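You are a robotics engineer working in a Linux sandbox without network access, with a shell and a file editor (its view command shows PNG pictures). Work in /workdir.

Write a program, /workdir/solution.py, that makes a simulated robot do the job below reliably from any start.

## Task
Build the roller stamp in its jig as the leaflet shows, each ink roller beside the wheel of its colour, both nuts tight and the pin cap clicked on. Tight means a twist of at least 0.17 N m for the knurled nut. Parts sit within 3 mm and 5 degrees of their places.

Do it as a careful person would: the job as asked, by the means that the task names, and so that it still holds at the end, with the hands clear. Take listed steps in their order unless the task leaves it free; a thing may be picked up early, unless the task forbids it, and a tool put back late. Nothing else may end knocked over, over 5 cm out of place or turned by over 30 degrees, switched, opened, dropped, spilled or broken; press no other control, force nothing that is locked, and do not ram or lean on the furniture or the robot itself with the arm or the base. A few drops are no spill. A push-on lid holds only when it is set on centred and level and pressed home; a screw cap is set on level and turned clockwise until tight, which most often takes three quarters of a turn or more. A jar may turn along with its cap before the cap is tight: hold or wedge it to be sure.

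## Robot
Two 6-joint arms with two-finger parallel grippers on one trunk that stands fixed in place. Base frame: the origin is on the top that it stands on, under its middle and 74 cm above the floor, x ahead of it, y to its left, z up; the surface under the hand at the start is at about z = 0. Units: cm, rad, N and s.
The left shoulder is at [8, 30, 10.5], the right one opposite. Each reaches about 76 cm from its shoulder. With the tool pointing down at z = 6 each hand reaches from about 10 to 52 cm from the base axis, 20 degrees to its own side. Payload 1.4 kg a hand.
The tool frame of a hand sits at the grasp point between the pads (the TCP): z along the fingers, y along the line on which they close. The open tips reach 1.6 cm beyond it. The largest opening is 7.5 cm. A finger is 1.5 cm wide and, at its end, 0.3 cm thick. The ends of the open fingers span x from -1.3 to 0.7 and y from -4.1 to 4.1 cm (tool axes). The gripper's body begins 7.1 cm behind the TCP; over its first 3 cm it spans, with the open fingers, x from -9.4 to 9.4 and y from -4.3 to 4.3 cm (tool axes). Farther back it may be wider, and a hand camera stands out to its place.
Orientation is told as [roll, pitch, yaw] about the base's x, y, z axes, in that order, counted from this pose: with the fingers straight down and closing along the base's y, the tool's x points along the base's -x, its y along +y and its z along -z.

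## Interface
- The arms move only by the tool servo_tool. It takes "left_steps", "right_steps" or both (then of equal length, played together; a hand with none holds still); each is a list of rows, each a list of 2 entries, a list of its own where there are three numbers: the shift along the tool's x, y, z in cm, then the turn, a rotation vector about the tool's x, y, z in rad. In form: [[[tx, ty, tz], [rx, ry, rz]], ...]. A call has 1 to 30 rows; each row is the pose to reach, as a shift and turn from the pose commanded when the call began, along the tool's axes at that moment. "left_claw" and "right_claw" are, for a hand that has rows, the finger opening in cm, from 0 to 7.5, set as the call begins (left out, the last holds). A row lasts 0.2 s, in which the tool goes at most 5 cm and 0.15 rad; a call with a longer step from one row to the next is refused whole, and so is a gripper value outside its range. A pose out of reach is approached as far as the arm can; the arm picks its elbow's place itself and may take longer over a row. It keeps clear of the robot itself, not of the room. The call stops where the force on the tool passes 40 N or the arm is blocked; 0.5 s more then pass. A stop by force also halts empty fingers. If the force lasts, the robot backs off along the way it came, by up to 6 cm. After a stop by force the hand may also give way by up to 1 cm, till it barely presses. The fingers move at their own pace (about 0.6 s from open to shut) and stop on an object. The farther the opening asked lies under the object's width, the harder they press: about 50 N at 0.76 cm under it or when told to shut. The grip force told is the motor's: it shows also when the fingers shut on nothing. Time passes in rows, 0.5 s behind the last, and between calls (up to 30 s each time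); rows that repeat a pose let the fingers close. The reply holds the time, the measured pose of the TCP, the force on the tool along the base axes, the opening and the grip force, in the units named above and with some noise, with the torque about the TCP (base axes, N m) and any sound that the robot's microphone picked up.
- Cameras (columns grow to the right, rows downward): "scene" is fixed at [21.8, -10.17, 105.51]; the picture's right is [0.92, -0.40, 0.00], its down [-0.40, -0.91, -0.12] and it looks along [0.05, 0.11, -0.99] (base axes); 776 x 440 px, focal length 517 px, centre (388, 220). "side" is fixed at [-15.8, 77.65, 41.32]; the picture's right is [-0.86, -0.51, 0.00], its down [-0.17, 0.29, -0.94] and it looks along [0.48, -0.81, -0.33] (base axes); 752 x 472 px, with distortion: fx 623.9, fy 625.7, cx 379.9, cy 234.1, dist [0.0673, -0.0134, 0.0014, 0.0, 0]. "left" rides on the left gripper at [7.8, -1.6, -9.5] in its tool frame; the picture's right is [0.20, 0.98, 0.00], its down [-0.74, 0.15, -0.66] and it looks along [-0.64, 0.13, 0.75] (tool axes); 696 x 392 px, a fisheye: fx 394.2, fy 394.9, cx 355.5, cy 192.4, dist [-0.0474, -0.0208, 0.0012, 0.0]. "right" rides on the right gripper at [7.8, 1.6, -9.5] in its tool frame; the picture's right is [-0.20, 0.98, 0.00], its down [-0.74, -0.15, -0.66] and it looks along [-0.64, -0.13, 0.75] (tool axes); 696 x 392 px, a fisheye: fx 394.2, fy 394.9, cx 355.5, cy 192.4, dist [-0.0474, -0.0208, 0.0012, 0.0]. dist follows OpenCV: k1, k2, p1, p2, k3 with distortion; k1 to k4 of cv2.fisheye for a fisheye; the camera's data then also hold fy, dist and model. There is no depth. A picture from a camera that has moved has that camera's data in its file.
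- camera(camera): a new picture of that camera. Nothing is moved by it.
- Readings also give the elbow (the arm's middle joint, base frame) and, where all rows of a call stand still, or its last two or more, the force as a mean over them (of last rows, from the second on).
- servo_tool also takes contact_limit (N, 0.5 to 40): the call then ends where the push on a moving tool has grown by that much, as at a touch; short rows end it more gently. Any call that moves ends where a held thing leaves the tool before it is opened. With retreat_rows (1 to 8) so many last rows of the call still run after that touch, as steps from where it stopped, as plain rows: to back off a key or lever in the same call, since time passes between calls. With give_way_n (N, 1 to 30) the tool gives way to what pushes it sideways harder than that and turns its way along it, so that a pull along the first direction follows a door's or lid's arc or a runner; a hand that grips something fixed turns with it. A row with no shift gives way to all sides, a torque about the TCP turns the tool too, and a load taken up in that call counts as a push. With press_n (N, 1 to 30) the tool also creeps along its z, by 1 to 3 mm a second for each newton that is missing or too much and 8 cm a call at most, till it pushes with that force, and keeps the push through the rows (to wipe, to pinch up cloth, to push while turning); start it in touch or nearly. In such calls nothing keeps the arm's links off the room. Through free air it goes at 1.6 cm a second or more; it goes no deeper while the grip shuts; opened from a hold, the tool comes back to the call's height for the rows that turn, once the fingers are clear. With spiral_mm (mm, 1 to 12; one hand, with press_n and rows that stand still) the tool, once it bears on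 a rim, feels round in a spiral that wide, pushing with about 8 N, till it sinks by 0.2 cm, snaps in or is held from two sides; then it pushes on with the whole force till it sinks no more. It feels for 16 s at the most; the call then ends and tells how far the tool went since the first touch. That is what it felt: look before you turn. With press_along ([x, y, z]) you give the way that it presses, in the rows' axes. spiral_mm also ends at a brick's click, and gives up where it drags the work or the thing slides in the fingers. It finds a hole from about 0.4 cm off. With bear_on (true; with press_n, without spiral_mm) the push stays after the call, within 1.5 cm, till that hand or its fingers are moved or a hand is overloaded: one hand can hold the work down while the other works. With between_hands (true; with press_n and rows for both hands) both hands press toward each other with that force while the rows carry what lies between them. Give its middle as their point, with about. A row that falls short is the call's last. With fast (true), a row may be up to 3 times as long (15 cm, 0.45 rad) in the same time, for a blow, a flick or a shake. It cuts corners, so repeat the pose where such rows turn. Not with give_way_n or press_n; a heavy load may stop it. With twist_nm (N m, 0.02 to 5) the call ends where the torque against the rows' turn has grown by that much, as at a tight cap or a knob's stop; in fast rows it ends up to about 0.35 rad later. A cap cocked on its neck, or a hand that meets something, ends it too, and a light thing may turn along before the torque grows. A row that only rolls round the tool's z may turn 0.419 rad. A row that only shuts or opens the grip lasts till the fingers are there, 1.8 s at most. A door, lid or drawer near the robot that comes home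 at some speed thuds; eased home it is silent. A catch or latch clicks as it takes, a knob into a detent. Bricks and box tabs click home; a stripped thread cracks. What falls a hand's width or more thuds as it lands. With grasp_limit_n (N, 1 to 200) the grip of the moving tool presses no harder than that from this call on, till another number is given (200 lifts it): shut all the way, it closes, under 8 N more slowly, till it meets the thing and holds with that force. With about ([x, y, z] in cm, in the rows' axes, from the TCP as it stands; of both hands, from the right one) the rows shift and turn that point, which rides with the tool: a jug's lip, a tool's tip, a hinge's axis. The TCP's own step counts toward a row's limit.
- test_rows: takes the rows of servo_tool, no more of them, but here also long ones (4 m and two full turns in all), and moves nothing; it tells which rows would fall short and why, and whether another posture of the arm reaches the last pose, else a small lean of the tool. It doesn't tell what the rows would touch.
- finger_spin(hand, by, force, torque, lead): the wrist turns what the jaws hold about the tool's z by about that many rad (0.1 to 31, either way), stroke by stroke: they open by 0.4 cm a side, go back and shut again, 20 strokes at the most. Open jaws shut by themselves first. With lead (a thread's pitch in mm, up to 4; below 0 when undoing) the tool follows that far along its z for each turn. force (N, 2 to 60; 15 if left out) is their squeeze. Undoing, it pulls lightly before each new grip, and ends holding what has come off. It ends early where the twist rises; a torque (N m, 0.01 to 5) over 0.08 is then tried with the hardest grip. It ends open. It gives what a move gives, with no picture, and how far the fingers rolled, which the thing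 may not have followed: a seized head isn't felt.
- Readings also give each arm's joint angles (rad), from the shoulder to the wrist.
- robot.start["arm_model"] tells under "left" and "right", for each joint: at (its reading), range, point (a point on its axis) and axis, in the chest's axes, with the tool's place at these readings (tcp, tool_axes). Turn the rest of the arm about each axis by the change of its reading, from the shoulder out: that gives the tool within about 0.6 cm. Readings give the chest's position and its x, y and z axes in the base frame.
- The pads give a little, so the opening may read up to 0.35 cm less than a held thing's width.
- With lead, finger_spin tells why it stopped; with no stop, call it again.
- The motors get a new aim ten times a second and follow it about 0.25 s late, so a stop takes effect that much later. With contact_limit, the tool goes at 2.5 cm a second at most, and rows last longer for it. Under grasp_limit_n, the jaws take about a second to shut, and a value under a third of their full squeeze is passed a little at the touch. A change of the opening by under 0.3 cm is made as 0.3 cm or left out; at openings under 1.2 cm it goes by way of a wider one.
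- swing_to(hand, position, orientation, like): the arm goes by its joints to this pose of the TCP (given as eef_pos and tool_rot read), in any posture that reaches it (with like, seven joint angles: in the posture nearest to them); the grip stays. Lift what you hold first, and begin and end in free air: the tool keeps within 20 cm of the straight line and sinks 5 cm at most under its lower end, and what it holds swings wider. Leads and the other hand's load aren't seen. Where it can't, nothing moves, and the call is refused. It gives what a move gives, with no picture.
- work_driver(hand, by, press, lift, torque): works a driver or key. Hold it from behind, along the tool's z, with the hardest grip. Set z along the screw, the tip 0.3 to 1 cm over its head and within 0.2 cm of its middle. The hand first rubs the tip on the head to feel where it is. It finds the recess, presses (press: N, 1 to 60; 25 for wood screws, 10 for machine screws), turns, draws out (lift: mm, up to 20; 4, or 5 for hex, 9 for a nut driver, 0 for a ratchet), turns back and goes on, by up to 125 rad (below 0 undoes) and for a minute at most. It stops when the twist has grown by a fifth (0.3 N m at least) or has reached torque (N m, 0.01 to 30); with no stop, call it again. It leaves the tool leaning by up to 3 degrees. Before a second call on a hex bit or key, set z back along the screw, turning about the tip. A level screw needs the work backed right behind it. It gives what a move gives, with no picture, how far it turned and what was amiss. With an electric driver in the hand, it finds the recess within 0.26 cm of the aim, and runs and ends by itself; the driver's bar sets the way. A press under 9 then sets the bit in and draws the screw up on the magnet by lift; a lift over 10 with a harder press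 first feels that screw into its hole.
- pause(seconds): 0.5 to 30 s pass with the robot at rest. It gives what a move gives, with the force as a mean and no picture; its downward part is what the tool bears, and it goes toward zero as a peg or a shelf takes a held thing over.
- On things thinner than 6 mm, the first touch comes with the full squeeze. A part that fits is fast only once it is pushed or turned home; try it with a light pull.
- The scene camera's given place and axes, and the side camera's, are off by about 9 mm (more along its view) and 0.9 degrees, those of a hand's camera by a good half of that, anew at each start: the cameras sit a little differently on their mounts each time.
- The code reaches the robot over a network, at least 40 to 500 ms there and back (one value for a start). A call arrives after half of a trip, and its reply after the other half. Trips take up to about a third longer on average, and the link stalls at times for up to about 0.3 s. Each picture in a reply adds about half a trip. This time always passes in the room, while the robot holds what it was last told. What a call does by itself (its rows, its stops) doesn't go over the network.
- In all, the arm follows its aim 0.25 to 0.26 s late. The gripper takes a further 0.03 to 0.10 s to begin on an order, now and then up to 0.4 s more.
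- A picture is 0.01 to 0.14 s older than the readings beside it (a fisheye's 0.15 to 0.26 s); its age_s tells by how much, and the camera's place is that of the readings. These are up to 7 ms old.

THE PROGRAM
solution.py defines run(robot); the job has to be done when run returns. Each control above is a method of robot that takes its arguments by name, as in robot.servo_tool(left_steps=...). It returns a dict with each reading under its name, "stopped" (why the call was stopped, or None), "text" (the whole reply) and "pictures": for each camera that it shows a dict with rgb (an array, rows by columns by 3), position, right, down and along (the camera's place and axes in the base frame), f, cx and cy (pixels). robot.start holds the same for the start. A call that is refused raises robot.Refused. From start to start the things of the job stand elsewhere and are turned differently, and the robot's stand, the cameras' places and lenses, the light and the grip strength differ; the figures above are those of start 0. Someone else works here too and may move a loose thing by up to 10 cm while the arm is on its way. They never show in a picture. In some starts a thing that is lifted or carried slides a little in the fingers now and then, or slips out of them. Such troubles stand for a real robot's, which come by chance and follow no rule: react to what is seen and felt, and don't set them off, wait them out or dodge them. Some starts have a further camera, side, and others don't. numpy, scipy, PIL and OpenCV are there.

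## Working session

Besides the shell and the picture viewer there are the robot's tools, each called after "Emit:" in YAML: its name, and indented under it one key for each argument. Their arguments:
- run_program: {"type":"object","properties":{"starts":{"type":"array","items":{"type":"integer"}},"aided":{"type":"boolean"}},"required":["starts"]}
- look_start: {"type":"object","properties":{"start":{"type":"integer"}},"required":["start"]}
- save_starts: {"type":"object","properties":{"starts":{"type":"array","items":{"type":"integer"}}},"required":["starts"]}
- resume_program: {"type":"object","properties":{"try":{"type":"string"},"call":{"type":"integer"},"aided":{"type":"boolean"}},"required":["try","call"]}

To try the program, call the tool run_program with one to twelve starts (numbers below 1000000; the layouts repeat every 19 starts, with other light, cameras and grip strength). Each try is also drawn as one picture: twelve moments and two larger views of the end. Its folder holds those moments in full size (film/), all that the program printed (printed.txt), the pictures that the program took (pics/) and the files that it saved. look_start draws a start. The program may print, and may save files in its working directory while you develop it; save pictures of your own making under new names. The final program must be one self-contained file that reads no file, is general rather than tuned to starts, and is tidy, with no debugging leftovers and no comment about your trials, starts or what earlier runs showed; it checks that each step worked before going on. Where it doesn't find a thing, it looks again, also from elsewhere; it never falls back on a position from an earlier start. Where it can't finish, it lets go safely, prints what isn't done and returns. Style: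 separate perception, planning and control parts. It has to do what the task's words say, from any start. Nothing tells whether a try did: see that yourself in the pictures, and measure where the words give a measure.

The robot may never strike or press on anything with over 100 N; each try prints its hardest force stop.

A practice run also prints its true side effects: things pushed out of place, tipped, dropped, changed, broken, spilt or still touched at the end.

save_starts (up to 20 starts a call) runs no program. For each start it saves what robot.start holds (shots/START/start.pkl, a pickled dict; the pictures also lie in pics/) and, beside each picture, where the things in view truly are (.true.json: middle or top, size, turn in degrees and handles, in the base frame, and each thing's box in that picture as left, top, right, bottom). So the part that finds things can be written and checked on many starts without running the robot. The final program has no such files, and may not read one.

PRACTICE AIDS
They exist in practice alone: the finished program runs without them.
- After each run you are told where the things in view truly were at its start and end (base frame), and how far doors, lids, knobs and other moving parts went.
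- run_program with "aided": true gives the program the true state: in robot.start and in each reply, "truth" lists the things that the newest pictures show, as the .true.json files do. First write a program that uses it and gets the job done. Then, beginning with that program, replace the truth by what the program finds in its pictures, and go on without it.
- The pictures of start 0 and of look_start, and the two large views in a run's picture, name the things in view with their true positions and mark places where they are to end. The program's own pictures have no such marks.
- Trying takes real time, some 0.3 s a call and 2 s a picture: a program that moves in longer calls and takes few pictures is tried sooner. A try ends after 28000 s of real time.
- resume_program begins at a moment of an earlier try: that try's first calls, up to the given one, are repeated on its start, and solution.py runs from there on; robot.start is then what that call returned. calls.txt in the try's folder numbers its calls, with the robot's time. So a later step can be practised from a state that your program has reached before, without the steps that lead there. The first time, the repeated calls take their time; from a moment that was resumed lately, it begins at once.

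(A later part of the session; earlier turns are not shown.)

```bash
cd /workdir; cat src/20_things.py src/30_edges.py src/15_solids.py
```

```text
# ======================================================================================
# The things of the job: their looks, their sizes and the leaflet's order
# ======================================================================================

# Tones are brightness, red over green and green over blue (logarithms, against the table top).
Material = namedtuple("Material", "tones light_spread hue_spread", defaults=(0.25, 0.087))
MATERIALS = {
    "table": Material((0.0, 0.0, 0.0), 0.2),
    "wood": Material((-0.3, 0.25, 0.32), 0.15),
    "stop": Material((-0.75, 0.3, 0.17), 0.15),
    "steel": Material((0.0, -0.03, -0.06), 0.6),
    "rod": Material((-0.35, 0.0, 0.0), 0.6),
    "finger": Material((-1.1, 0.0, 0.0)),
    "black": Material((-1.1, -0.03, -0.06)),
    "bore": Material((-1.5, 0.0, 0.0), 0.3, 0.2),
    "hub": Material((0.15, 0.0, 0.0), 0.2),
    "tread": Material((-0.4, 0.15, 0.15)),
    "brass": Material((-0.4, 0.15, 0.6), 0.6, 0.15),
    "thread": Material((-1.3, 0.2, 0.75), 0.3, 0.2),
    "gloss": Material((-0.45, 0.25, 0.04), 0.6, 0.25),
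    "brown": Material((-0.65, 0.3, 0.06), 0.4),
    "red": Material((-0.6, 0.95, 0.0)),
    "yellow": Material((-0.25, 0.14, 0.85)),
    "green": Material((-0.55, -0.63, 0.46)),
    "blue": Material((-0.5, -0.37, -0.55)),
    "purple": Material((-0.45, 0.35, -0.68)),
}
COLOURS = ("red", "yellow", "green", "blue", "purple")

# The jig's frame has its origin on the table under the stamp, and y along the stamp.
Rod = namedtuple("Rod", "y radius top")
AXLE, PIN, POST = Rod(6.25, 0.4, 12.3), Rod(2.57, 0.3, 12.4), Rod(-6.25, 0.4, 12.3)
RODS = (AXLE, PIN, POST)
FLOOR, COLLAR, PITCH, DECK, THREAD_PITCH = 1.6, 0.35, 1.9, 11.6, 0.125


def board_solids():
    """The jig: a board with six stops, between which the stamp's frame has a little play."""
    solids = [box((-3.97, 3.97), (-10.48, 10.48), (0, 1.16), "wood")]
    for end in (-1, 1):
        solids.append(box((-1.18, 1.18), (7.83 * end, 9.09 * end), (1.16, 1.57), "stop"))
        for side in (-1, 1):
            solids.append(box((1.6 * side, 2.78 * side), (3.81 * end, 6.19 * end), (1.16, 1.57), "stop"))
            solids.append(drum(0.31, (1.16, 1.31), "steel", (9.6 * end,), 3.0 * side, sides=12))
    return solids


def frame_solids():
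    rods = [drum(rod.radius - np.array([0, 0, 0.11]), (FLOOR, rod.top - 0.25, rod.top), "rod", (rod.y,), sides=16)
            for rod in RODS]
    return rods + [drum(1.6, (1.16, FLOOR), "steel", (AXLE.y, POST.y)),
                   drum(0.8, (FLOOR, FLOOR + COLLAR), ys=(AXLE.y,), traced=False, sides=12)]


# The leaflet's origin is on the table under the middle of its lower edge; its sheet leans back.
SHEET = pose(axes=rot([0, 0.59, 0]))


def leaflet_solid():
    """The leaflet with the room under it."""
    sheet = apply(SHEET, list(product([-0.15], (-21.3, 21.3), (0.0, 32.2))))
    return Solid(np.vstack([sheet, sheet * [1, 1, 0] + [2.0, 0, 0]]), traced=False)


def leaflet_lines():
    """Points on the lines that frame the leaflet's lower panels, and the way that each line runs."""
    rows = [(0, y, z, 0, 1, 0) for z in (1.6, 10.3, 19.0) for y in np.arange(-20, 20.1, 1.0)]
    columns = [(0, 8.08 * k, z, 0, 0, 1) for k in np.arange(-2.5, 3) for z in np.arange(2, 19, 0.8)
               if z > 10.3 or k not in (-1.5, 0.5)]
    lines = np.array(rows + columns, float)
    return apply(SHEET, lines[:, :3]), apply(SHEET, lines[:, 3:])


def stand_solids():
    """The robot's mast and the feet of its arms, in the base frame."""
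    solids = [drum(5.6, (0, 5.0), traced=False, sides=12), drum(4.2, (5.0, 30.0), x=-1.0, traced=False, sides=12)]
    for y in (-30.0, 30.0):
        solids += [box((2.3, 9.7), (y - 10.2, y + 10.2), (0, 0.6), traced=False),
                   drum(4.8, (0, 14.0), ys=(y,), x=6.0, traced=False, sides=12)]
    return solids


BOARD, FRAME, LEAFLET, STAND = board_solids(), frame_solids(), [leaflet_solid()], stand_solids()

# The room round the arms' feet, which the robot doesn't let a hand enter.
GUARDS = [guard for y in (-30.0, 30.0) for guard in
          (capsule((6, y - 7.9, 3), (6, y + 7.9, 3), 5.3, 120), capsule((6, y, 0), (6, y, 9.3), 7.3, 120))]

# Rough hulls of what stands on either side of this kit, from the jig: stamps, another kit and its leaflet.
NEIGHBOURS = [box((20, 33), (23, 37), (0, 4), traced=False), box((-30, 15), (-87, -41), (0, 4), traced=False),
              leaflet_solid().moved(pose((15, -62, 0)))]


def bore(radius, height, y=0.0, material="bore"):
    return drum(radius, (height, height + 0.01), material, (y,), sides=20)


class Shape:
    """A kind of part, with its origin under its middle; the fingertips go `pinch` above that.

    Its looks are `solids`, or `mounted` where they differ on the stamp.
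    """

    def __init__(self, name, material, radius, height, pinch, solids, ys=(0.0,), mounted=None):
        self.name, self.material, self.solids, self.mounted = name, material, solids, mounted or solids
        self.radius, self.height, self.pinch = radius, height, pinch
        self.hull = drum(radius, (0, height), ys=ys, sides=12, traced=False)


WHEELS = [Shape(f"{colour} wheel", colour, 2.45, 1.2, 0.15, [
    drum(2.3, (0, 1.19), "tread", traced=False), drum(2.15, (1.19, 1.2), colour), bore(0.45, 1.2)])
    for colour in COLOURS]
ROLLERS = [Shape(f"{colour} roller", colour, 1.2, 1.9, 0.4, [
    drum((1.05, 1.2, 1.2, 1.05), (0.28, 0.4, 1.5, 1.62), colour), drum(0.78, (0.04, 1.86), "hub"), bore(0.36, 1.86)])
    for colour in COLOURS]
SPACER = Shape("spacer", "black", 1.0, 0.7, 0.05, [drum(1.0, (0.04, 0.66), "black"), drum(0.45, (0.66, 0.67), traced=False)])
GRIP = Shape("grip", "brown", 1.5, 9.6, 4.0, [
    drum((1.43, 1.5, 1.44), (0.02, 4.8, 9.57), "brown"), drum(1.43, (9.57, 9.58), "gloss"), bore(0.49, 9.58)])
PLATE = Shape("side plate", "steel", 1.6, 0.4, -0.4, [
    drum(1.6, (0.39, 0.4), "steel", (AXLE.y, POST.y)), drum(1.59, (0, 0.39), "stop", (AXLE.y, POST.y), traced=False),
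    *(bore(rod.radius + 0.045, 0.4, rod.y) for rod in RODS)],
    ys=(AXLE.y, POST.y), mounted=[drum(1.6, (0, 0.4), "steel", (AXLE.y, POST.y))])
NUT = Shape("nut", "brass", 1.2, 1.2, 0.25, [
    drum(1.2, (0.03, 1.14), "brass"), drum(1.2, (1.14, 1.15), "brass"), bore(0.42, 1.15, material="thread")])
CAP = Shape("pin cap", "black", 0.7, 1.4, 0.35, [drum((0.7, 0.7, 0.5, 0.2), (0.03, 1.2, 1.32, 1.4), "black")])

# The side plate is laid out on two joined bars of this height.
PLATE_REST = 1.2
BARS = [box((-1.95, 1.95), (3.7 * end, 4.7 * end), (0, PLATE_REST), "wood", False) for end in (-1, 1)] + [
    box((-0.65, 0.65), (-3.7, 3.7), (0, 0.6), traced=False)]


class Step(namedtuple("Step", "shape y seat top")):
    """A part with the place of its origin in the jig, and the height at which it meets its rod."""

    @property
    def rest(self):
        """The height at which the part stays when it's let go."""
        return self.top - 0.12 if self.shape is NUT else self.seat + 0.1 * (self.shape is CAP)


def leaflet_steps():
    steps = []
    for level, wheel in enumerate(WHEELS):
        seat = FLOOR + COLLAR + level * PITCH
        if level:
            steps.append(Step(SPACER, AXLE.y, seat - SPACER.height, AXLE.top))
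        steps.append(Step(wheel, AXLE.y, seat, AXLE.top))
    steps += [Step(roller, PIN.y, FLOOR + level * PITCH, PIN.top) for level, roller in enumerate(ROLLERS)]
    return steps + [Step(GRIP, POST.y, FLOOR, POST.top), Step(PLATE, 0.0, DECK - PLATE.height, AXLE.top + 0.3),
                    Step(NUT, AXLE.y, DECK, AXLE.top), Step(NUT, POST.y, DECK, POST.top), Step(CAP, PIN.y, DECK, PIN.top)]


STEPS = leaflet_steps()

# Sections through a finger, from its tip: z, front x, back x, inner y and outer y.
FINGER = ((1.58, 0.72, -0.49, -0.013, 0.29), (-1.1, 0.72, -2.865, 0.074, 0.763),
          (-4.77, 0.7, -6.14, 0.318, 2.306), (-6.3, 0.75, -9.4, 0.35, 2.5))
TIP = np.array([0.12, 0.0, FINGER[0][0]])


@lru_cache(maxsize=None)
def finger_slabs(side):
    return [Solid(np.array([(x, side * y, z) for z, front, back, inner, outer in FINGER[k:k + 2]
                            for x, y in ((front, inner), (front, outer), (back, inner), (back, outer - 0.1))]),
                  *(("finger", True) if k < 2 else ("any", False))) for k in range(3)]


def finger_solids(width, traced=False):
    """What a hand's camera sees of its own gripper, in the tool's axes."""
    slabs = [slab.moved(pose((0, side * width / 2, 0)), traced and slab.traced)
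             for side in (-1, 1) for slab in finger_slabs(side)]
    return slabs + [box((-9.4, 0.9), (-4.5, 4.5), (-9, -5.7), traced=False)]


PARKED = np.array([-1.0, -0.6, 2.0, 1.3, np.pi / 2, 0.0])


def arm_solids(kinematics, joints):
    """Rough hulls of an arm's links and its gripper, in the base frame."""
    tool, hinges = kinematics.chain(joints)
    links = [capsule(a, b, 4.6) for a, b in zip(hinges, hinges[1:])]
    return links + moved([box((-9.4, 10.0), (-4.5, 4.5), (-16, -5.7), traced=False), *finger_solids(7.5)], tool)


def camera_mount(side):
    """The pose in which a hand's camera is meant to sit on the tool."""
    place = np.array([7.8, -1.6 if side == "left" else 1.6, -9.5])
    along, right = -unit(place + 0.34 * UP), unit(np.cross(UP, place))
    return pose(place, np.column_stack([right, np.cross(along, right), along]))
# ======================================================================================
# Perception: pictures, and fitting the outlines of known shapes to them
# ======================================================================================

EDGE_NOISE = 1.5


class View:
    """A picture with its camera's best known pose; `tones` are brightness and two colour axes."""

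    def __init__(self, picture):
        self.camera = Camera(picture)
        self.pose = self.camera.told
        self.rgb = picture["rgb"].astype(np.float32)
        self.linear = 255 * (self.rgb / 255) ** 2.2
        logs = np.log(self.rgb + 12.0)
        tones = np.dstack([logs.mean(-1), logs[..., 0] - logs[..., 1], logs[..., 1] - logs[..., 2]])
        usual = tones[::4, ::4].reshape(-1, 3)
        usual = usual[usual[:, 0] > np.percentile(usual[:, 0], 45)]
        self.tones = tones - np.median(usual, axis=0)
        self.spread_slants = {}

    @cached_property
    def slants(self):
        """For eight directions, how clearly each pixel lies on an edge that runs across it."""
        tones = cv2.GaussianBlur(self.tones, (0, 0), 0.9) * np.float32([1.0, 1.3, 1.3])
        dx, dy = (cv2.Sobel(tones, -1, k, 1 - k, scale=1 / 8) for k in (1, 0))
        steep = [np.linalg.norm(dx * np.cos(a) + dy * np.sin(a), axis=2) for a in np.arange(8, dtype=np.float32) * np.pi / 8]
        clear = np.maximum(steep - 1.5 * np.roll(steep, 4, axis=0) - 0.006, 0)
        return clear / (clear + 0.025)

    def slants_within(self, reach):
        """The same for edges up to `reach` px away, less what clutter gives in every direction."""
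        if reach not in self.spread_slants:
            maps = np.array([cv2.GaussianBlur(cv2.dilate(slant, disc(reach - 1)), (0, 0), reach / 2) for slant in self.slants])
            self.spread_slants[reach] = np.pad(maps - 0.7 * maps.mean(0), ((0, 0), (1, 1), (1, 1)))
        return self.spread_slants[reach]

    def pixels(self, points):
        return self.camera.project(apply(inverse(self.pose), points))

    def ground(self, pixels, height):
        """Where the rays through pixels come down to a height."""
        rays = self.camera.rays(pixels) @ self.pose[:3, :3].T
        reach = (height - self.pose[2, 3]) / np.minimum(rays[..., 2], -1e-3)
        return self.pose[:3, 3] + rays * reach[..., None]


def sample(image, pixels):
    """The image at a grid (rows by columns by 2) of pixels."""
    pixels = pixels.astype(np.float32)
    return cv2.remap(image, pixels[..., 0], pixels[..., 1], cv2.INTER_CUBIC, borderMode=cv2.BORDER_REPLICATE)


def nearest_solid(solids, rays):
    """For each ray, the index of the first solid that it meets (-1: none) and the distance."""
    depths = np.array([solid.depth(rays) for solid in solids])
    return np.where(np.isfinite(depths.min(0)), depths.argmin(0), -1), depths.min(0)


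Edges = namedtuple("Edges", "points pixels normals contrast owner")


def contrast_filter(inside, outside):
    """Weights on the tones that give 1 for the step between two materials; zeros if it is unsure."""
    pair = MATERIALS[inside], MATERIALS[outside]
    step = np.subtract(pair[1].tones, pair[0].tones)
    weights = step / sum(np.square([side.light_spread, side.hue_spread, side.hue_spread]) for side in pair)
    return weights / (weights @ step) if weights @ step > 2.0 else np.zeros(3)


def visible_edges(camera, solids, spacing, room=2.0):
    """The outline points of the traced solids (in the camera's axes) that show against something else."""
    outlines = [(k, *solid.outline(spacing / camera.focal[0])) for k, solid in enumerate(solids) if solid.traced]
    owner = np.concatenate([np.full(len(points), k) for k, points, _ in outlines])
    points, outward = (np.concatenate([outline[i] for outline in outlines]) for i in (1, 2))
    pixels = camera.project(points)
    keep = camera.shows(pixels, 3.0) & (points[:, 2] > 0.5)
    owner, points, outward, pixels = owner[keep], points[keep], outward[keep], pixels[keep]
    along = unit(camera.project(points + 0.01 * np.cross(unit(points), outward)) - pixels)
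    normals = along[:, ::-1] * [1, -1]
    normals *= np.sign(np.sum(normals * (camera.project(points + 0.01 * outward) - pixels), 1))[:, None]
    probes = pixels + normals * np.array([-room, -0.4, 0.4, room])[:, None, None]
    hit, depth = (a.reshape(4, -1) for a in nearest_solid(solids, camera.rays(probes.reshape(-1, 2))))
    seen = np.array([solid.material for solid in solids] + ["table"])[hit]
    keep = (hit[1] == owner) & (seen[0] == seen[1]) & (seen[2] == seen[3]) & (seen[1] != seen[2])
    keep &= (depth[2] > np.linalg.norm(points, axis=1) - 0.25) & (seen[2] != "any")
    pairs = list(zip(seen[1][keep], seen[2][keep]))
    filters = {pair: contrast_filter(*pair) for pair in set(pairs)}
    contrast = np.array([filters[pair] for pair in pairs]).reshape(-1, 3)
    return Edges(points[keep], pixels[keep], normals[keep], contrast, owner[keep])


def find_edges(view, edges, reach):
    """How far along its normal each edge is seen (px), and whether it is seen at all."""
    offsets = np.arange(-np.ceil(reach) - 3, np.ceil(reach) + 3.1, 0.5)
    grid = edges.pixels[:, None] + edges.normals[:, None] * offsets[:, None]
    beside = edges.normals[:, None, ::-1] * [1, -1]
    tones = sum(sample(view.tones, grid + k * beside) for k in (-1, 0, 1)) / 3
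    colours = sum(sample(view.linear, grid + k * beside) for k in (-1, 0, 1)) / 3
    slope = 6 * ndimage.gaussian_filter1d(tones, 1.6, axis=1, order=1)
    strength = np.where(edges.contrast.any(1)[:, None], np.einsum("nsc,nc->ns", slope, edges.contrast),
                        np.linalg.norm(slope, axis=2) / 0.4)
    peaks = (strength >= np.roll(strength, 1, 1)) & (strength >= np.roll(strength, -1, 1)) & (np.abs(offsets) <= reach)
    score = np.where(peaks, np.minimum(strength, 1.2) * np.exp(-0.5 * (offsets / reach) ** 2), 0.0)
    best, rows = np.clip(score.argmax(1), 5, len(offsets) - 6), np.arange(len(score))[:, None]
    window = best[:, None] + np.arange(-4, 5)
    profile = colours[rows, window]
    across = profile[:, -3:].mean(1) - profile[:, :3].mean(1)
    rise = np.maximum(np.einsum("nsc,nc->ns", np.diff(profile, axis=1), across), 0.0) ** 2 + 1e-6
    found = np.sum(rise * (offsets[window][:, :-1] + 0.25), 1) / rise.sum(1)
    return found, (score.max(1) > 0.2) & view.camera.shows(edges.pixels + edges.normals * found[:, None], 2.0)


def search_edges(view, trace, size):
    """The x, of `size` standard normal numbers, that lays an outline best on the picture's edges.

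    trace(x) gives the normals of the outline near x, and its pixels as a function of x.
    """
    random = np.random.default_rng(0)
    swarm, best = 1.2 * random.normal(size=(min(6000, 30 * 4 ** size), size)), np.zeros(size)
    for reach in (7, 4, 2):
        normals, pixels_at = trace(best)
        if len(normals) < 8:
            break
        keep = np.unique(np.linspace(0, len(normals) - 1, 220).astype(int))
        slope = jacobian(pixels_at, best)[keep]
        origin = pixels_at(best)[keep] - slope @ best + 1.5
        slant = np.round(np.arctan2(*normals[keep].T[::-1]) * 8 / np.pi).astype(int) % 8
        stiffness = np.eye(size) + np.einsum("nki,nkj->ij", slope, slope) / len(keep) / reach ** 2
        for scatter in (0.7, 0.4, 0.2):
            pixels = origin + (swarm @ slope.reshape(-1, size).T).reshape(len(swarm), -1, 2)
            column, row = np.moveaxis(np.clip(pixels, 0, view.camera.size + 1).astype(int), -1, 0)
            scores = 100 * view.slants_within(reach)[slant, row, column].mean(1) - np.sum(swarm ** 2, 1) / 2
            leaders = swarm[np.argsort(-scores)[:len(swarm) // 40 + 10]]
            steps = random.normal(size=(min(len(swarm), 1500), size)) @ np.linalg.inv(np.linalg.cholesky(stiffness))
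            best, swarm = leaders[0], np.vstack([leaders, leaders[random.integers(len(leaders), size=len(steps))] + scatter * steps])
    return best


Fit = namedtuple("Fit", "x information support count")


def fit_outline(view, bodies, placing, size, fixed=()):
    """Finds the x, of `size` standard normal numbers, for which some bodies match the picture.

    Each body is a list of solids, and placing(x) gives their poses in the camera's axes; `fixed`
    solids are in these axes already. `support` is the matched share of `count` outline points.
    """
    body_of = np.repeat(np.arange(len(bodies)), [len(body) for body in bodies])

    def outline(x, spacing):
        frames = placing(x)
        solids = [solid for body, frame in zip(bodies, frames) for solid in moved(body, frame)]
        edges = visible_edges(view.camera, solids + list(fixed), spacing)

        def pixels_at(other):
            shifts = (np.array(placing(other)) @ np.linalg.inv(frames))[body_of[edges.owner]]
            return view.camera.project(np.einsum("nij,nj->ni", shifts[:, :3, :3], edges.points) + shifts[:, :3, 3])

        return edges, pixels_at

    def trace(x):
        edges, pixels_at = outline(x, 4.0)
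        return edges.normals, pixels_at

    x = search_edges(view, trace, size)
    for reach in (4.0, 2.5, 2.0):
        edges, pixels_at = outline(x, 2.5)
        if len(edges.points) < 8:
            return Fit(x, np.zeros((size, size)), 0.0, 0)
        found, seen = find_edges(view, edges, reach)
        slope, start = np.einsum("nk,nki->ni", edges.normals, jacobian(pixels_at, x)), x
        for scale in np.geomspace(reach, max(0.35, reach / 5), 5):
            miss = slope @ (x - start) - found
            weights = seen / (1 + (miss / scale) ** 2) ** 2 / EDGE_NOISE ** 2
            information = slope.T @ (slope * weights[:, None])
            x = x - np.linalg.solve(information + np.eye(size), slope.T @ (weights * miss) + x)
    return Fit(x, information, float(np.mean(seen & (np.abs(slope @ (x - start) - found) < 0.9))), len(found))
class Solid:
    """A convex body of one material: it hides things, shows an outline and can be bumped into."""

    def __init__(self, corners, material="any", traced=True):
        hull = ConvexHull(corners)
        self.corners, self.material, self.traced = hull.points, material, traced
        self.planes, face = np.unique(np.round(hull.equations, 6) + 0.0, axis=0, return_inverse=True)
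        face = face.ravel()
        pairs = [(*np.delete(simplex, k), face[i], face[j])
                 for i, (simplex, beside) in enumerate(zip(hull.simplices, hull.neighbors))
                 for k, j in enumerate(beside) if face[i] < face[j]]
        self.edges = np.array(pairs)

    def moved(self, frame, traced=None):
        other = copy(self)
        other.corners = apply(frame, self.corners)
        normals = self.planes[:, :3] @ frame[:3, :3].T
        other.planes = np.column_stack([normals, self.planes[:, 3] - normals @ frame[:3, 3]])
        other.traced = self.traced if traced is None else traced
        return other

    def distance(self, points):
        """How far points lie outside, at least (negative inside)."""
        return (points @ self.planes[:, :3].T + self.planes[:, 3]).max(-1)

    def depth(self, rays):
        """How far unit rays from the origin go until they meet the body (inf: they miss it)."""
        out = np.full(len(rays), np.inf)
        middle = self.corners.mean(0)
        size = np.linalg.norm(self.corners - middle, axis=1).max()
        close = middle @ middle - (rays @ middle) ** 2 < size ** 2
        slope = rays[close] @ self.planes[:, :3].T
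        reach = -self.planes[:, 3] / np.where(np.abs(slope) < 1e-9, 1e-9, slope)
        enter = np.where(slope < 0, reach, 0.0).max(-1)
        leave = np.where(slope >= 0, reach, np.inf).min(-1)
        out[close] = np.where((enter < leave) & (enter > 0), enter, np.inf)
        return out

    def outline(self, spacing):
        """Points on the outline as the origin sees it, `spacing` rad apart, and outward normals."""
        facing = self.planes[:, 3] > 0
        edges = self.edges[facing[self.edges[:, 2]] != facing[self.edges[:, 3]]]
        a, b = self.corners[edges[:, 0]], self.corners[edges[:, 1]]
        ends = np.r_[0.0, np.cumsum(np.linalg.norm(unit(a) - unit(b), axis=1))]
        marks = np.arange(spacing / 2, ends[-1], spacing)
        k = np.searchsorted(ends, marks) - 1
        share = (marks - ends[k]) / (ends[k + 1] - ends[k])
        normals = unit(np.cross(a, b))[k]
        return a[k] + (b - a)[k] * share[:, None], -normals * np.sign(normals @ self.corners.mean(0))[:, None]


def box(xs, ys, zs, material="any", traced=True):
    return Solid(np.array(list(product(xs, ys, zs)), float), material, traced)


def drum(radius, zs, material="any", ys=(0.0,), x=0.0, traced=True, sides=32):
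    """An upright cylinder; with several radii a barrel, with two ys a bar with round ends."""
    angles = np.linspace(0, 2 * np.pi, sides, endpoint=False)
    radii = np.broadcast_to(radius, len(zs)) * (1 + (np.pi / sides) ** 2 / 3)
    return Solid(np.array([(x + r * np.cos(a), y + r * np.sin(a), z)
                           for r, z in zip(radii, zs) for y in ys for a in angles]), material, traced)


def capsule(start, end, radius, count=48):
    """The hull of a ball that goes from one point to another."""
    heights, angles = np.linspace(-1, 1, count), np.arange(count) * np.pi * (3 - 5 ** 0.5)
    ball = radius * np.column_stack([*(np.sqrt(1 - heights ** 2) * [np.cos(angles), np.sin(angles)]), heights])
    return Solid(np.vstack([start + ball, end + ball]), traced=False)


def moved(solids, frame, traced=None):
    return [solid.moved(frame, traced) for solid in solids]
```

```bash
cd /workdir; cat src/00_header.py src/10_geometry.py; cat dev/wrap.py dev/mkresume.py dev/runs.py dev/sub.py build.py dev/replay.py
```

```text
"""Builds the roller stamp in its jig."""

from collections import Counter, namedtuple
from copy import copy
from functools import cached_property, lru_cache, partial
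from itertools import chain, product
from operator import attrgetter

import cv2
import numpy as np
from scipy import ndimage
from scipy.spatial import ConvexHull
from scipy.spatial.transform import Rotation

# ======================================================================================
# Geometry: poses are 4 x 4 matrices, lengths are in cm
# ======================================================================================

UP = np.array([0.0, 0.0, 1.0])
TOOL_DOWN = np.diag([-1.0, 1.0, -1.0])


def rot(vector):
    return Rotation.from_rotvec(vector).as_matrix()


def rot_log(matrix):
    return Rotation.from_matrix(matrix).as_rotvec()


def pose(position=(0, 0, 0), axes=None):
    out = np.eye(4)
    out[:3, 3] = position
    if axes is not None:
        out[:3, :3] = axes
    return out


def flat_pose(x, y, yaw=0.0, z=0.0):
    return pose((x, y, z), rot([0, 0, yaw]))


def small_pose(step):
    """The pose for a shift (first three numbers) and a rotation vector (last three)."""
    return pose(step[:3], rot(step[3:6]))


def pose_step(origin, target):
    """The shift and turn, in the axes of `origin`, that lead to `target`."""
    relative = inverse(origin) @ target
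    return np.r_[relative[:3, 3], rot_log(relative[:3, :3])]


def inverse(frame):
    return pose(-frame[:3, :3].T @ frame[:3, 3], frame[:3, :3].T)


def apply(frame, points):
    return np.asarray(points, float) @ frame[:3, :3].T + frame[:3, 3]


def shifted(frame, shift):
    return pose(frame[:3, 3] + shift, frame[:3, :3])


def unit(vectors):
    return vectors / (np.linalg.norm(vectors, axis=-1, keepdims=True) + 1e-12)


def apart(frame, other):
    """The level distance between two poses."""
    return np.linalg.norm(frame[:2, 3] - other[:2, 3])


def heading(frame):
    return np.arctan2(frame[1, 0], frame[0, 0])


def wrap(angle):
    return (angle + np.pi) % (2 * np.pi) - np.pi


def jacobian(function, x, step=1e-4):
    base = function(x)
    return np.stack([(function(x + step * e) - base) / step for e in np.eye(len(x))], -1)


class Kinematics:
    """Closed-form kinematics of one arm, for single poses or stacks of them."""

    JOINTS = [0, 1, 3, 4, 5, 6]
    SQUARE = np.array([0, 0, np.pi / 2, np.pi / 2, np.pi / 2, 0])

    def __init__(self, start, side):
        model = start["arm_model"][side]
        self.limits = np.array(model["range"])[self.JOINTS]
        points = np.array(model["point"] + [model["tcp"]])[self.JOINTS + [7]]
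        points = points + np.round(start["chest position"], 1)
        axes = unit(np.array(model["axis"])[self.JOINTS])
        for j, turn in enumerate(self.SQUARE - np.array(model["at"])[self.JOINTS]):
            spin = rot(axes[j] * turn)
            points[j + 1:] = (points[j + 1:] - points[j]) @ spin.T + points[j]
            axes[j + 1:] = axes[j + 1:] @ spin.T
        self.hand = np.sign(axes[0, 2])
        self.base = np.r_[points[0, :2], 0.0]
        wrist = np.array([points[5, 0], points[5, 1], points[4, 2]])
        self.links = np.diff([self.base, *points[1:4], wrist], axis=0) * [1, 0, 1]
        self.tool = TOOL_DOWN @ (points[6] - wrist) * [1, 0, 1]
        self.stand = np.eye(4)

    def displaced(self, step):
        """The same arm, shifted and leaning a little about its foot."""
        other = copy(self)
        other.stand = pose(self.base) @ small_pose(step) @ pose(-self.base)
        return other

    def chain(self, q):
        """The tool's pose, and the points of shoulder, elbow, wrist pitch and wrist centre."""
        q = np.asarray(q, float) - self.SQUARE
        swing = self.hand * q[..., 0]
        pitch = np.cumsum(q[..., :4] * [0, 1, 1, 1], axis=-1)
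        out = np.cumsum(np.cos(pitch) * self.links[:, 0] + np.sin(pitch) * self.links[:, 2], -1)
        high = np.cumsum(np.cos(pitch) * self.links[:, 2] - np.sin(pitch) * self.links[:, 0], -1)
        points = self.base + np.stack([out * np.cos(swing)[..., None], out * np.sin(swing)[..., None], high], -1)
        angles = np.stack([pitch[..., 3], -self.hand * q[..., 4], -self.hand * q[..., 5]], -1)
        axes = rot(swing[..., None] * UP) @ Rotation.from_euler("YXZ", angles).as_matrix() @ TOOL_DOWN
        frame = np.zeros(q.shape[:-1] + (4, 4))
        frame[..., :3, :3] = axes
        frame[..., :3, 3] = points[..., 3, :] + axes @ self.tool
        frame[..., 3, 3] = 1
        return self.stand @ frame, apply(self.stand, points)

    def forward(self, q):
        return self.chain(q)[0]

    def loads(self, q):
        """How hard the arm's weight turns each joint, in units of what is usual there."""
        tool, (shoulder, elbow, wrist, centre) = self.chain(q)
        out, hand = rot(self.hand * q[0] * UP)[0] * [1, -1, 0], apply(tool, (-2, 0, -9))
        return np.array([0, (1.2 * elbow + 1.3 * wrist + 0.75 * hand - 3.25 * shoulder) @ out / 100,
                         (0.8 * wrist + 0.75 * hand - 1.55 * elbow) @ out / 40, (hand - wrist) @ out / 10,
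                         np.cross(out, hand - centre)[2] * self.hand / 10, 0])

    def solve(self, frame):
        """Joint angles for a pose, and their least room to a limit (negative: out of reach)."""
        frame = inverse(self.stand) @ frame
        axes = frame[..., :3, :3]
        wrist = frame[..., :3, 3] - axes @ self.tool - self.base
        swing = np.arctan2(wrist[..., 1], wrist[..., 0])
        local = rot(-swing[..., None] * UP) @ axes @ TOOL_DOWN
        pitch, roll, spin = np.moveaxis(Rotation.from_matrix(local).as_euler("YXZ"), -1, 0)
        shoulder, upper, fore, drop = self.links
        out = np.hypot(wrist[..., 0], wrist[..., 1]) - shoulder[0] - np.sin(pitch) * drop[2]
        high = wrist[..., 2] - shoulder[2] - np.cos(pitch) * drop[2]
        a, b, span = np.linalg.norm(upper), np.linalg.norm(fore), np.hypot(out, high)
        stretch = (span ** 2 - a ** 2 - b ** 2) / (2 * a * b)
        bend = np.arccos(np.clip(stretch, -1, 1))
        lean = np.arctan2(out, high) - np.arctan2(b * np.sin(bend), a + b * np.cos(bend))
        q2 = lean - np.arctan2(upper[0], upper[2])
        q3 = lean + bend - np.arctan2(fore[0], fore[2]) - q2
        q = np.stack([self.hand * swing, q2, q3, pitch - q2 - q3, -self.hand * roll, -self.hand * spin], -1)
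        q = q + self.SQUARE
        room = np.minimum(q - self.limits[:, 0], self.limits[:, 1] - q).min(-1)
        return q, np.minimum(room, 3 * (0.95 - stretch))


class Camera:
    """A camera's lens (pinhole, radial or fisheye) and its pose as the robot tells it."""

    def __init__(self, picture):
        axes = np.column_stack([picture["right"], picture["down"], picture["along"]])
        self.told = pose(picture["position"], rot(rot_log(axes)))
        self.focal = np.array([picture["f"], picture.get("fy", picture["f"])])
        self.centre = np.array([picture["cx"], picture["cy"]])
        self.fisheye = picture.get("model") == "fisheye"
        dist = np.asarray(picture.get("dist", np.zeros(4)), float)
        self.terms = np.r_[dist[:4][::-1] if self.fisheye else dist[:2][::-1], 1.0]
        self.size = np.array(picture["rgb"].shape[1::-1])

    def project(self, points):
        """Pixels of points that are given in the camera's own axes."""
        off = np.hypot(points[..., 0], points[..., 1]) + 1e-9
        angle = np.minimum(np.arctan2(off, points[..., 2]), 1.25)
        radius = angle if self.fisheye else np.tan(np.minimum(angle, 1.0))
        radius = radius * np.polyval(self.terms, radius ** 2)
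        return points[..., :2] * (radius / off)[..., None] * self.focal + self.centre

    def rays(self, pixels):
        """Unit rays through pixels, in the camera's own axes."""
        plane = (np.asarray(pixels, float) - self.centre) / self.focal
        seen = np.hypot(plane[..., 0], plane[..., 1]) + 1e-9
        radius = seen
        for _ in range(8):
            radius = np.minimum(seen / np.polyval(self.terms, radius ** 2), 1.3)
        angle = radius if self.fisheye else np.arctan(radius)
        return np.concatenate([plane * (np.sin(angle) / seen)[..., None], np.cos(angle)[..., None]], -1)

    def shows(self, pixels, border=0.0):
        return np.all((pixels >= border) & (pixels <= self.size - 1 - border), axis=-1)


import pickle, time, sys, traceback, base64
np.set_printoptions(precision=2,suppress=True,linewidth=200)
BY={st.shape.name:st.shape for st in STEPS}
RESUME=globals().get('RESUME'); VERBOSE=globals().get('VERBOSE',False)
class Logged:
    def __init__(s,robot): s._r=robot; s.Refused=robot.Refused; s.start=robot.start; s.log=[('start',{},s._slim(robot.start))]; s.clock=0
    def _slim(s,r):
        r=dict(r); r['pictures']={c:{k:v for k,v in p.items() if k!='rgb'} for c,p in (r.get('pictures') or {}).items()}; return r
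    def __getattr__(s,name):
        def call(**a):
            try: r=getattr(s._r,name)(**a)
            except s.Refused as e: s.log.append((name,a,{'refused':str(e)})); raise
            s.log.append((name,a,s._slim(r))); s.clock=r.get('clock',s.clock)
            if r.get('heard'): say('heard',r['heard'])
            if r.get('stopped'): say('STOP',r['stopped'])
            return r
        return call
NOTES=[]; LINES=[]
def note(tag,**k): NOTES.append(dict(tag=tag,call=len(ROBOT.log)-1,**k))
def say(*a):
    LINES.append('%4d %5.0f '%(len(ROBOT.log)-1,ROBOT.clock)+' '.join('%.2f'%x if isinstance(x,float) else str(x) for x in a))
    if VERBOSE: sys.stdout.write(LINES[-1]+'\n')
_print=print
def print(*a):
    say('!!',*a)
    if not VERBOSE: _print(len(ROBOT.log)-1,*[str(x)[:110] for x in a])
def freeze(x):
    if isinstance(x,Shape): return ('__shape',x.name)
    if isinstance(x,tuple) and hasattr(x,'_fields'): return ('__nt',type(x).__name__,[freeze(y) for y in x])
    if isinstance(x,list): return [freeze(y) for y in x]
    if isinstance(x,dict): return {k:freeze(v) for k,v in x.items() if k not in ('robot','table','calibration','nominal','hands','reply','parked')}
    return x.copy() if isinstance(x,np.ndarray) else x
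def thaw(x):
    if isinstance(x,tuple) and len(x) and isinstance(x[0],str) and x[0]=='__shape': return BY[x[1]]
    if isinstance(x,tuple) and len(x) and isinstance(x[0],str) and x[0]=='__nt': return globals()[x[1]](*[thaw(y) for y in x[2]])
    if isinstance(x,list): return [thaw(y) for y in x]
    if isinstance(x,dict): return {k:thaw(v) for k,v in x.items()}
    return x.copy() if isinstance(x,np.ndarray) else x
def parts_of(job): return [job,job.table,job.calibration,*job.hands.values()]
def wrapper(owner,name):
    def deco(f):
        old=getattr(owner,name) if owner else globals()[name]
        def new(*a,**k): return f(old,*a,**k)
        setattr(owner,name,new) if owner else globals().__setitem__(name,new)
    return deco
@wrapper(Job,'__init__')
def _(old,s,robot):
    global JOB
    JOB=s; s.index=0
    if RESUME: robot.start=RESUME['start']
    old(s,robot)
    if RESUME:
        for o,d in zip(parts_of(s),RESUME['state']): o.__dict__.update(thaw(d))
        c=s.calibration
        if len(c.state)==75: c.state=np.insert(c.state,9,0); c.spread=np.insert(np.insert(c.spread,9,0,0),9,0,1)
@wrapper(Job,'tasks')
def _(old,s): return old(s)[s.index:globals().get('UNTIL')]
@wrapper(Job,'attempt')
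def _(old,s,name,task,recover):
    if 'withdraw' in name: return old(s,name,task,recover)
    def noted():
        note('check',index=s.index,data=dict(start=ROBOT.start,state=[freeze(o.__dict__) for o in parts_of(s)])); say('==',s.index,name); task()
    r=old(s,name,noted,recover); s.index+=1; return r
@wrapper(None,'fit_outline')
def _(old,view,bodies,placing,size,fixed=()):
    fit=old(view,bodies,placing,size,fixed); kind=sys._getframe(2).f_code.co_name
    if kind=='attempt': kind='fit_load'
    if kind=='match': kind=sys._getframe(3).f_code.co_name
    if kind!='find_plate':
        e=visible_edges(view.camera,[x for b,f in zip(bodies,placing(fit.x)) for x in moved(b,f)]+list(fixed),2.5); f,seen=find_edges(view,e,2.5) if len(e.points) else ([],[])
        note('fit',kind=kind,pixels=np.float16(e.pixels),found=np.float16(f),seen=np.array(seen),support=fit.support,count=fit.count,x=fit.x)
        say('   ',kind.split('_')[1],'%.2f/%d x2 %.0f'%(fit.support,fit.count,fit.x@fit.x),'LOW' if fit.support<0.65 else '')
    return fit
@wrapper(None,'presence')
def _(old,*a): r=old(*a); say('    presence',r and float(r)); return r
@wrapper(Table,'survey')
def _(old,s,view,solids):
    r=old(s,view,solids); note('survey',seen=freeze(r),pose=view.pose.copy())
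    if not hasattr(view,'side') and len(s.built)>0:
        for p in r:
            if p.score>0.75 and all(apart(p.pose,q.pose)>1.5 for q in LAST): say('NEW',p.shape.name,p.pose[:2,3],p.score)
    if not hasattr(view,'side'): LAST[:]=s.loose
    else: say('    near',*['%s(%.1f,%.1f)%.0f'%(p.shape.name[:8],*p.pose[:2,3],100*p.score) for p in r[:5]])
    return r
LAST=[]
@wrapper(Hand,'take')
def _(old,s,pick):
    say('take',pick.part.shape.name,pick.side,'tilt',pick.tilt,'yaw',float(pick.yaw),pick.part.pose[:2,3],'score',float(pick.part.score),'cost',float(pick.cost)); return old(s,pick)
@wrapper(Hand,'measure_load')
def _(old,s,view):
    h=s.held.copy(); old(s,view); d=s.held@inverse(h); say('    held shift',(s.held-h)[:3,3],'turn',rot_log(d[:3,:3]),'w',float(s.width))
@wrapper(Hand,'slide')
def _(old,s,tool,*a,**k):
    old(s,tool,*a,**k)
    if k.get('rest')!=0: say('    slide',sys._getframe(2).f_code.co_name,'err',(s.tool-tool)[:3,3],'z',float(s.tool[2,3]))
@wrapper(Hand,'land')
def _(old,s,tool,*a,**k):
    try: old(s,tool,*a,**k)
    finally:
        e=np.linalg.norm((s.tool-tool)[:3,3])
        if e>0.5: say('    land',sys._getframe(2).f_code.co_name,'err',(s.tool-tool)[:3,3])
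@wrapper(Hand,'measure_jig')
def _(old,s,view,step=None):
    r=old(s,view,step)
    if step and r and step.shape in (NUT,CAP,PLATE): say('    height',float(s.calibration.state[9]-step.seat))
    return r
@wrapper(Hand,'hover')
def _(old,s,step,place,beside):
    old(s,step,place,beside); say('    hover',s.load_offset(step),'beside',beside,'release',float(place.release-step.seat))
@wrapper(Hand,'nudge')
def _(old,s,*a): r=old(s,*a); say('    nudge',float(r),'w',float(s.width)); return r
@wrapper(Hand,'set_down')
def _(old,s,way): say('set_down',way.part.pose[:2,3]); old(s,way)
_run=run
def run(robot):
    global ROBOT
    ROBOT=Logged(robot)
    try: _run(ROBOT)
    except Exception: print(traceback.format_exc()[-110:]); say(traceback.format_exc()[-600:])
    finally:
        if not VERBOSE: pickle.dump((ROBOT.log,NOTES),open('log.pkl','wb')); open('lines.txt','w').write('\n'.join(LINES)+'\n')
import sys; sys.path.insert(0,'/workdir/dev')
from runs import *; import base64
R=Run(sys.argv[1]); n=R.check(int(sys.argv[2]))
open('/workdir/dev/resume_data.py','w').write('import pickle,base64\nRESUME=pickle.loads(base64.b64decode(%r))\n'%base64.b64encode(pickle.dumps(n['data'])).decode())
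print(R.dir,'call',n['call'],'task',n['index'])
import glob,pickle,cv2,numpy as np,sys,os
class Run:
    def __init__(s,name):
        s.dir=sorted(glob.glob(f'/workdir/runs/{name}*'),key=len)[0]; s.log,s.notes=pickle.load(open(s.dir+'/log.pkl','rb'))
        files=[x for x in sorted(glob.glob(s.dir+'/pics/*.png'),key=lambda x:int(x.split('/')[-1].split('_')[0])) if '/000_' not in x]
        s.files=dict(zip([i for i,l in enumerate(s.log) if l[0]=='camera'],files))
    def rgb(s,call): return cv2.imread(s.files[call])[:,:,::-1].copy()
    def picture(s,call): p=dict(list(s.log[call][2]['pictures'].values())[0]); p['rgb']=s.rgb(call); return p
    def check(s,call): return [n for n in s.notes if n['tag']=='check' and n['call']<=call][-1]
    def drawn(s,call,scale=1,crop=None):
        im=cv2.resize(s.rgb(call),None,fx=scale,fy=scale,interpolation=cv2.INTER_CUBIC)
        for n in s.notes:
            if n['tag']=='fit' and n['call']==call:
                for p,a,se in zip(n['pixels'].astype(float),n['found'],n['seen']):
                    u=np.round((p+0.5)*scale-0.5).astype(int); im[u[1]:u[1]+1+(scale>2),u[0]:u[0]+1+(scale>2)]=(0,255,0) if se and abs(a)<0.9 else (255,160,0) if se else (255,0,0)
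        if crop: x,y,h=crop; im=np.ascontiguousarray(im[int(max(y-h,0)*scale):int((y+h)*scale),int(max(x-h,0)*scale):int((x+h)*scale)])
        cv2.putText(im,str(call),(5,18),0,0.6,(255,0,255),2); return im
def sub(f,a,b,n=1):
    import glob
    f=glob.glob('/workdir/src/'+f+'*')[0]
    s=open(f).read(); assert s.count(a)>=1,(f,a); assert n==0 or s.count(a)==n,(f,a,s.count(a)); open(f,'w').write(s.replace(a,b))
def between(f,a,b,new):
    import glob
    f=glob.glob('/workdir/src/'+f+'*')[0]
    s=open(f).read(); i=s.index(a); j=s.index(b,i) if b else len(s); open(f,'w').write(s[:i]+new+s[j:])
import glob,sys
files=sorted(glob.glob('/workdir/src/*.py'))+sys.argv[1:]
open('/workdir/solution.py','w').write('\n\n\n'.join(open(f).read().strip('\n') for f in files)+'\n')
"""replay.py RUN from_call to_call: runs the present code on the logged replies"""
import sys; sys.path.insert(0,'/workdir/dev')
from runs import *
def replay(name,first,last,hook=None):
    R=Run(name); c=R.check(first); G={'RESUME':c['data'],'VERBOSE':True}
    for f in sorted(glob.glob('/workdir/src/*.py'))+['/workdir/dev/wrap.py']: exec(compile(open(f).read(),f,'exec'),G)
    class End(BaseException): pass
    class Fake:
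        class Refused(Exception): pass
        start=c['data']['start']; k=c['call']
        def __getattr__(s,name):
            def call(**a):
                k=s.k+1
                if name=='camera':
                    while k<len(R.log) and R.log[k][0]!='camera': k+=1
                elif k<len(R.log) and R.log[k][0]=='camera': return next(R.log[j][2] for j in range(s.k,-1,-1) if R.log[j][0]!='camera')
                if k>last or k>=len(R.log): raise End
                s.k=k; r=dict(R.log[k][2]); G['ROBOT'].log[:]=[None]*k
                if name=='camera':
                    if a['camera']!=R.log[k][1]['camera']: print('diverged at',k); raise End
                    r['pictures']={a['camera']:R.picture(k)}
                return r
            return call
    if hook: hook(G)
    def stop(*a): G['say']('!!',*a); raise End
    G['print']=stop
    if name<'017': G['plan_first_look']=lambda k,p,o: G['shifted'](G['grasp'](p.part,p.tilt,p.yaw),G['UP']*(G['headroom'](p.part.shape)+3))
    try: G['run'](Fake())
    except End: pass
    return G
if __name__=='__main__': replay(sys.argv[1],int(sys.argv[2]),int(sys.argv[3]))
```

```bash
cd /workdir; grep "==" runs/028_start1/lines.txt | tail -22 | head -12; python dev/mkresume.py 028_start11 558; cat > /tmp/until.py <<'E'
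UNTIL=21
E
python build.py dev/resume_data.py /tmp/until.py dev/wrap.py
```

```text
 277   639 == 9 mounting the purple wheel
 305   693 == 10 mounting the red roller
 339   765 == 11 mounting the yellow roller
 376   836 == 12 mounting the green roller
 415   906 == 13 mounting the blue roller
 448   970 == 14 mounting the purple roller
 476  1028 == 15 mounting the grip
 484  1056 == 15 mounting the grip
 526  1144 == 16 mounting the side plate
 557  1196 == 17 mounting the nut
 587  1260 == 18 tightening the nut
 649  1479 == 19 mounting the nut
/workdir/runs/028_start11 call 558 task 18
```

Emit:
resume_program:
  try: "runs/028_start11"
  call: 558

```text
start 11: the program ran to its end; ended at 2175 s after 431 calls; force stops 0; side effects: none; picture: runs/029_start11/film.png
truly, at the start (base frame, cm): red picture wheel middle [40.8, 30.1, 0.6], turned -101.0 degrees; red ink roller middle [44.6, -8.4, 1.0], turned 157.0 degrees; yellow picture wheel middle [46.4, 40.8, 0.6], turned 93.0 degrees; spacer ring middle [16.3, 13.9, 0.4], turned -170.0 degrees; yellow ink roller middle [24.6, -6.3, 1.0], turned -85.0 degrees; green picture wheel middle [21.3, 22.4, 0.6], turned 33.0 degrees; spacer ring middle [46.9, 29.8, 0.4], turned 155.0 degrees; green ink roller middle [40.8, -0.7, 1.0], turned -122.0 degrees; blue picture wheel middle [27.8, 36.4, 0.6], turned -37.0 degrees; spacer ring middle [31.2, -3.8, 0.4], turned -13.0 degrees; blue ink roller middle [10.9, 12.6, 1.0], turned 140.0 degrees; purple picture wheel middle [34.0, 46.0, 0.6], turned 171.0 degrees; spacer ring middle [16.7, -16.1, 0.4], turned -15.0 degrees; purple ink roller middle [22.5, 3.2, 1.0], turned 88.0 degrees; wooden grip middle [29.3, -19.5, 4.8], turned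 -170.0 degrees; side plate middle [44.0, 17.0, 1.3], turned -90.0 degrees
truly, at the end (base frame, cm): red picture wheel middle [34.1, 19.2, 2.5], turned -31.0 degrees; red ink roller middle [34.0, 15.5, 2.6], turned -151.0 degrees; yellow picture wheel middle [34.1, 19.2, 4.4], turned 65.0 degrees; spacer ring middle [34.1, 19.2, 3.5], turned -45.0 degrees; yellow ink roller middle [34.0, 15.5, 4.5], turned -115.0 degrees; green picture wheel middle [34.1, 19.2, 6.3], turned 126.0 degrees; spacer ring middle [34.1, 19.2, 5.4], turned 151.0 degrees; green ink roller middle [34.1, 15.5, 6.4], turned -109.0 degrees; blue picture wheel middle [34.1, 19.2, 8.2], turned 6.0 degrees; spacer ring middle [34.1, 19.2, 7.2], turned -124.0 degrees; blue ink roller middle [34.1, 15.5, 8.3], turned 89.0 degrees; purple picture wheel middle [34.1, 19.2, 10.1], turned 136.0 degrees; spacer ring middle [34.1, 19.2, 9.1], turned 66.0 degrees; purple ink roller middle [34.1, 15.5, 10.2], turned 56.0 degrees; wooden grip middle [33.9, 6.6, 6.4], turned -146.0 degrees; side plate middle [34.0, 12.9, 11.3], turned -91.0 degrees
431 The stamp is built.
```

```bash
cd /workdir; cat runs/029_start11/lines.txt | grep -v "slide\|held shift" | awk '{ if ($3=="nudge") printf "%s/%s ", $4,$6; else print "\n"$0 }' | grep -v '^$' | cut -c1-1800
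```

```text
   0     0 == 18 tightening the nut
   4  1272     jig 0.56/353 x2 1 LOW
   4  1272     height 0.46
0.00/4.19 0.02/4.19 0.02/4.19 -0.02/4.19 0.01/2.36 0.05/2.36 0.01/2.36 0.03/2.36 -0.00/2.36 0.03/2.36 0.02/2.36 -0.01/2.36 0.00/2.36 0.00/2.36 0.01/2.36 0.00/2.36 -0.06/2.36 0.02/2.36 0.03/2.36 0.01/2.36 -0.02/2.36 -0.01/2.36 -0.03/2.36 -0.00/2.36 -0.02/2.36 0.01/2.36 0.05/2.36 -0.02/2.36 0.02/2.36 0.03/2.36 -0.01/2.36 -0.01/2.36 -0.00/2.36 0.02/2.36 -0.01/2.36 0.03/2.36 -0.00/2.36 0.01/2.36 0.02/2.36 -0.03/2.36 -0.01/2.36 -0.00/2.36 -0.00/2.36 0.02/2.36 0.01/2.36 0.03/2.36 -0.03/2.36 0.04/2.36 -0.02/2.36 0.05/2.36 0.06/2.36 0.01/2.36 0.00/2.36 0.04/2.36 0.02/2.36 -0.00/2.36 0.01/2.33 0.03/2.36 0.04/2.36 0.01/2.33 0.02/2.33 0.02/2.33 -0.01/2.33 0.06/2.33 0.01/2.33 0.01/2.33 -0.00/2.33 0.01/2.33 0.00/2.33 0.00/2.33 0.00/2.33 0.01/2.33 -0.01/2.33 0.00/2.33 0.01/2.33 0.03/2.33 0.01/2.33 0.00/2.33 -0.01/2.33 -0.01/2.33 0.01/2.33 -0.02/2.33 0.03/2.33 0.03/2.33 0.01/2.33 0.00/2.33 -0.01/2.33 -0.02/2.33 0.01/2.33 0.00/2.33 0.00/2.33 -0.02/2.33 -0.01/2.33 -0.03/2.33 0.02/2.33 -0.00/2.33 0.01/2.33 0.00/2.33 0.03/2.33 0.00/2.33 -0.01/2.33 -0.02/2.33 0.03/2.33 0.00/2.33 -0.01/2.33 -0.01/2.33 0.00/2.33 -0.03/2.33 -0.03/2.33 0.00/2.33 -0.01/2.33 -0.02/2.33 0.00/2.33 0.01/2.33 0.02/2.33 0.01/2.33 -0.04/2.33 -0.01/2.33 0.00/2.33 0.02/2.33 -0.03/2.33 -0.03/2.33 -0.02/2.33 0.00/2.33 0.02/2.33 0.00/2.33 0.02/2.33 0.02/2.33 -0.01/2.33 0.02/2.33 -0.03/2.33 0.00/2.33 0.00/2.33 0.02/2.33 0.01/2.33 -0.01/2.33 0.03/2.33 -0.04/2.33 -0.01/2.33 -0.02/2.29 0.01/2.26 0.02/2.26 0.03/2.26 -0.02/2.26 0.05/2.26 -0.01/2.26 0.03/2.26 -0.02/2.26 0.01/2.26 0.07/2.26 0.11/2.26 0.19/2.26 0.24/2.26 0.21/2.26 0.21/2.26 0.33/2.26 
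 200  1678     jig 0.81/867 x2 9 
 200  1678     height 0.09
 200  1678 == 19 mounting the nut
 203  1685 NEW pin cap [ 24.63 -16.22] 0.95
 203  1685 NEW nut [48.13 -0.1 ] 0.92
 203  1685 take nut left tilt 0.45 yaw 0.00 [48.13 -0.1 ] score 0.92 cost 5.20
 206  1696     near nut(47.9,-0.2)89
 206  1696     part 0.94/95 x2 0 
 208  1700     land take err [-0.01  0.12 -0.54]
 209  1700     part 0.86/87 x2 0 
 211  1704     land take err [-0.26  0.24 -0.66]
 215  1709     load 0.66/29 x2 0 
 218  1716     load 0.77/53 x2 0 
 218  1716     jig 0.66/736 x2 6 
 224  1726     hover [-0.02  0.06  0.18] beside (0, 0, 0) release 0.00
 230  1738     jig 0.69/236 x2 3 
 230  1738     height 0.63
 231  1740     presence 0.59
 231  1740 == 20 tightening the nut
 235  1752     jig 0.71/874 x2 6 
 235  1752     height 0.57
0.00/4.19 -0.02/4.19 0.01/4.19 0.03/4.19 0.02/2.33 0.02/2.33 0.05/2.33 -0.01/2.33 0.04/2.33 0.09/2.33 0.01/2.33 0.00/2.33 0.04/2.33 0.03/2.33 0.01/2.33 0.03/2.33 0.01/2.33 -0.02/2.29 -0.00/2.29 -0.03/2.29 0.02/2.29 -0.02/2.29 0.01/2.29 -0.02/2.29 0.02/2.29 -0.02/2.29 -0.01/2.29 -0.03/2.29 0.01/2.26 0.02/2.26 0.03/2.26 0.00/2.26 0.01/2.26 0.03/2.26 0.02/2.26 0.04/2.26 0.03/2.26 -0.01/2.26 -0.00/2.26 -0.03/2.26 0.01/2.26 -0.01/2.26 -0.02/2.26 0.04/2.29 -0.03/2.29 0.01/2.29 -0.02/2.29 0.04/2.26 0.01/2.26 0.00/2.26 -0.02/2.26 -0.00/2.26 0.01/2.26 0.01/2.26 -0.01/2.26 -0.02/2.26 0.02/2.29 0.03/2.29 0.01/2.29 -0.02/2.29 0.01/2.29 0.00/2.29 0.06/2.29 -0.01/2.29 -0.05/2.29 0.03/2.29 0.02/2.29 0.04/2.29 0.01/2.29 0.03/2.33 0.03/2.33 0.00/2.33 -0.03/2.33 0.04/2.33 -0.02/2.33 0.04/2.33 0.05/2.33 -0.01/2.33 -0.02/2.33 0.00/2.33 0.02/2.33 0.03/2.33 0.01/2.33 -0.06/2.33 -0.01/2.33 0.02/2.33 0.02/2.33 0.08/2.33 0.03/2.33 0.03/2.33 -0.00/2.33 0.04/2.33 -0.01/2.33 -0.02/2.33 0.02/2.33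 0.01/2.33 -0.03/2.33 -0.04/2.33 -0.02/2.33 -0.01/2.33 0.01/2.33 0.01/2.33 -0.00/2.33 -0.01/2.33 0.02/2.33 0.04/2.33 0.03/2.33 0.01/2.33 -0.03/2.36 -0.05/2.36 -0.00/2.36 -0.04/2.36 -0.02/2.36 0.08/2.36 0.02/2.36 0.02/2.36 0.04/2.36 0.03/2.36 0.00/2.36 0.00/2.36 -0.02/2.36 -0.01/2.33 0.02/2.33 0.05/2.33 0.05/2.33 0.03/2.33 0.03/2.33 0.05/2.33 0.04/2.33 0.00/2.33 0.06/2.33 0.10/2.33 0.12/2.26 0.26/2.26 0.33/2.26 
 429  2167     jig 0.70/236 x2 5 
 429  2167     height 0.00
 431  2175 !! The stamp is built.
```

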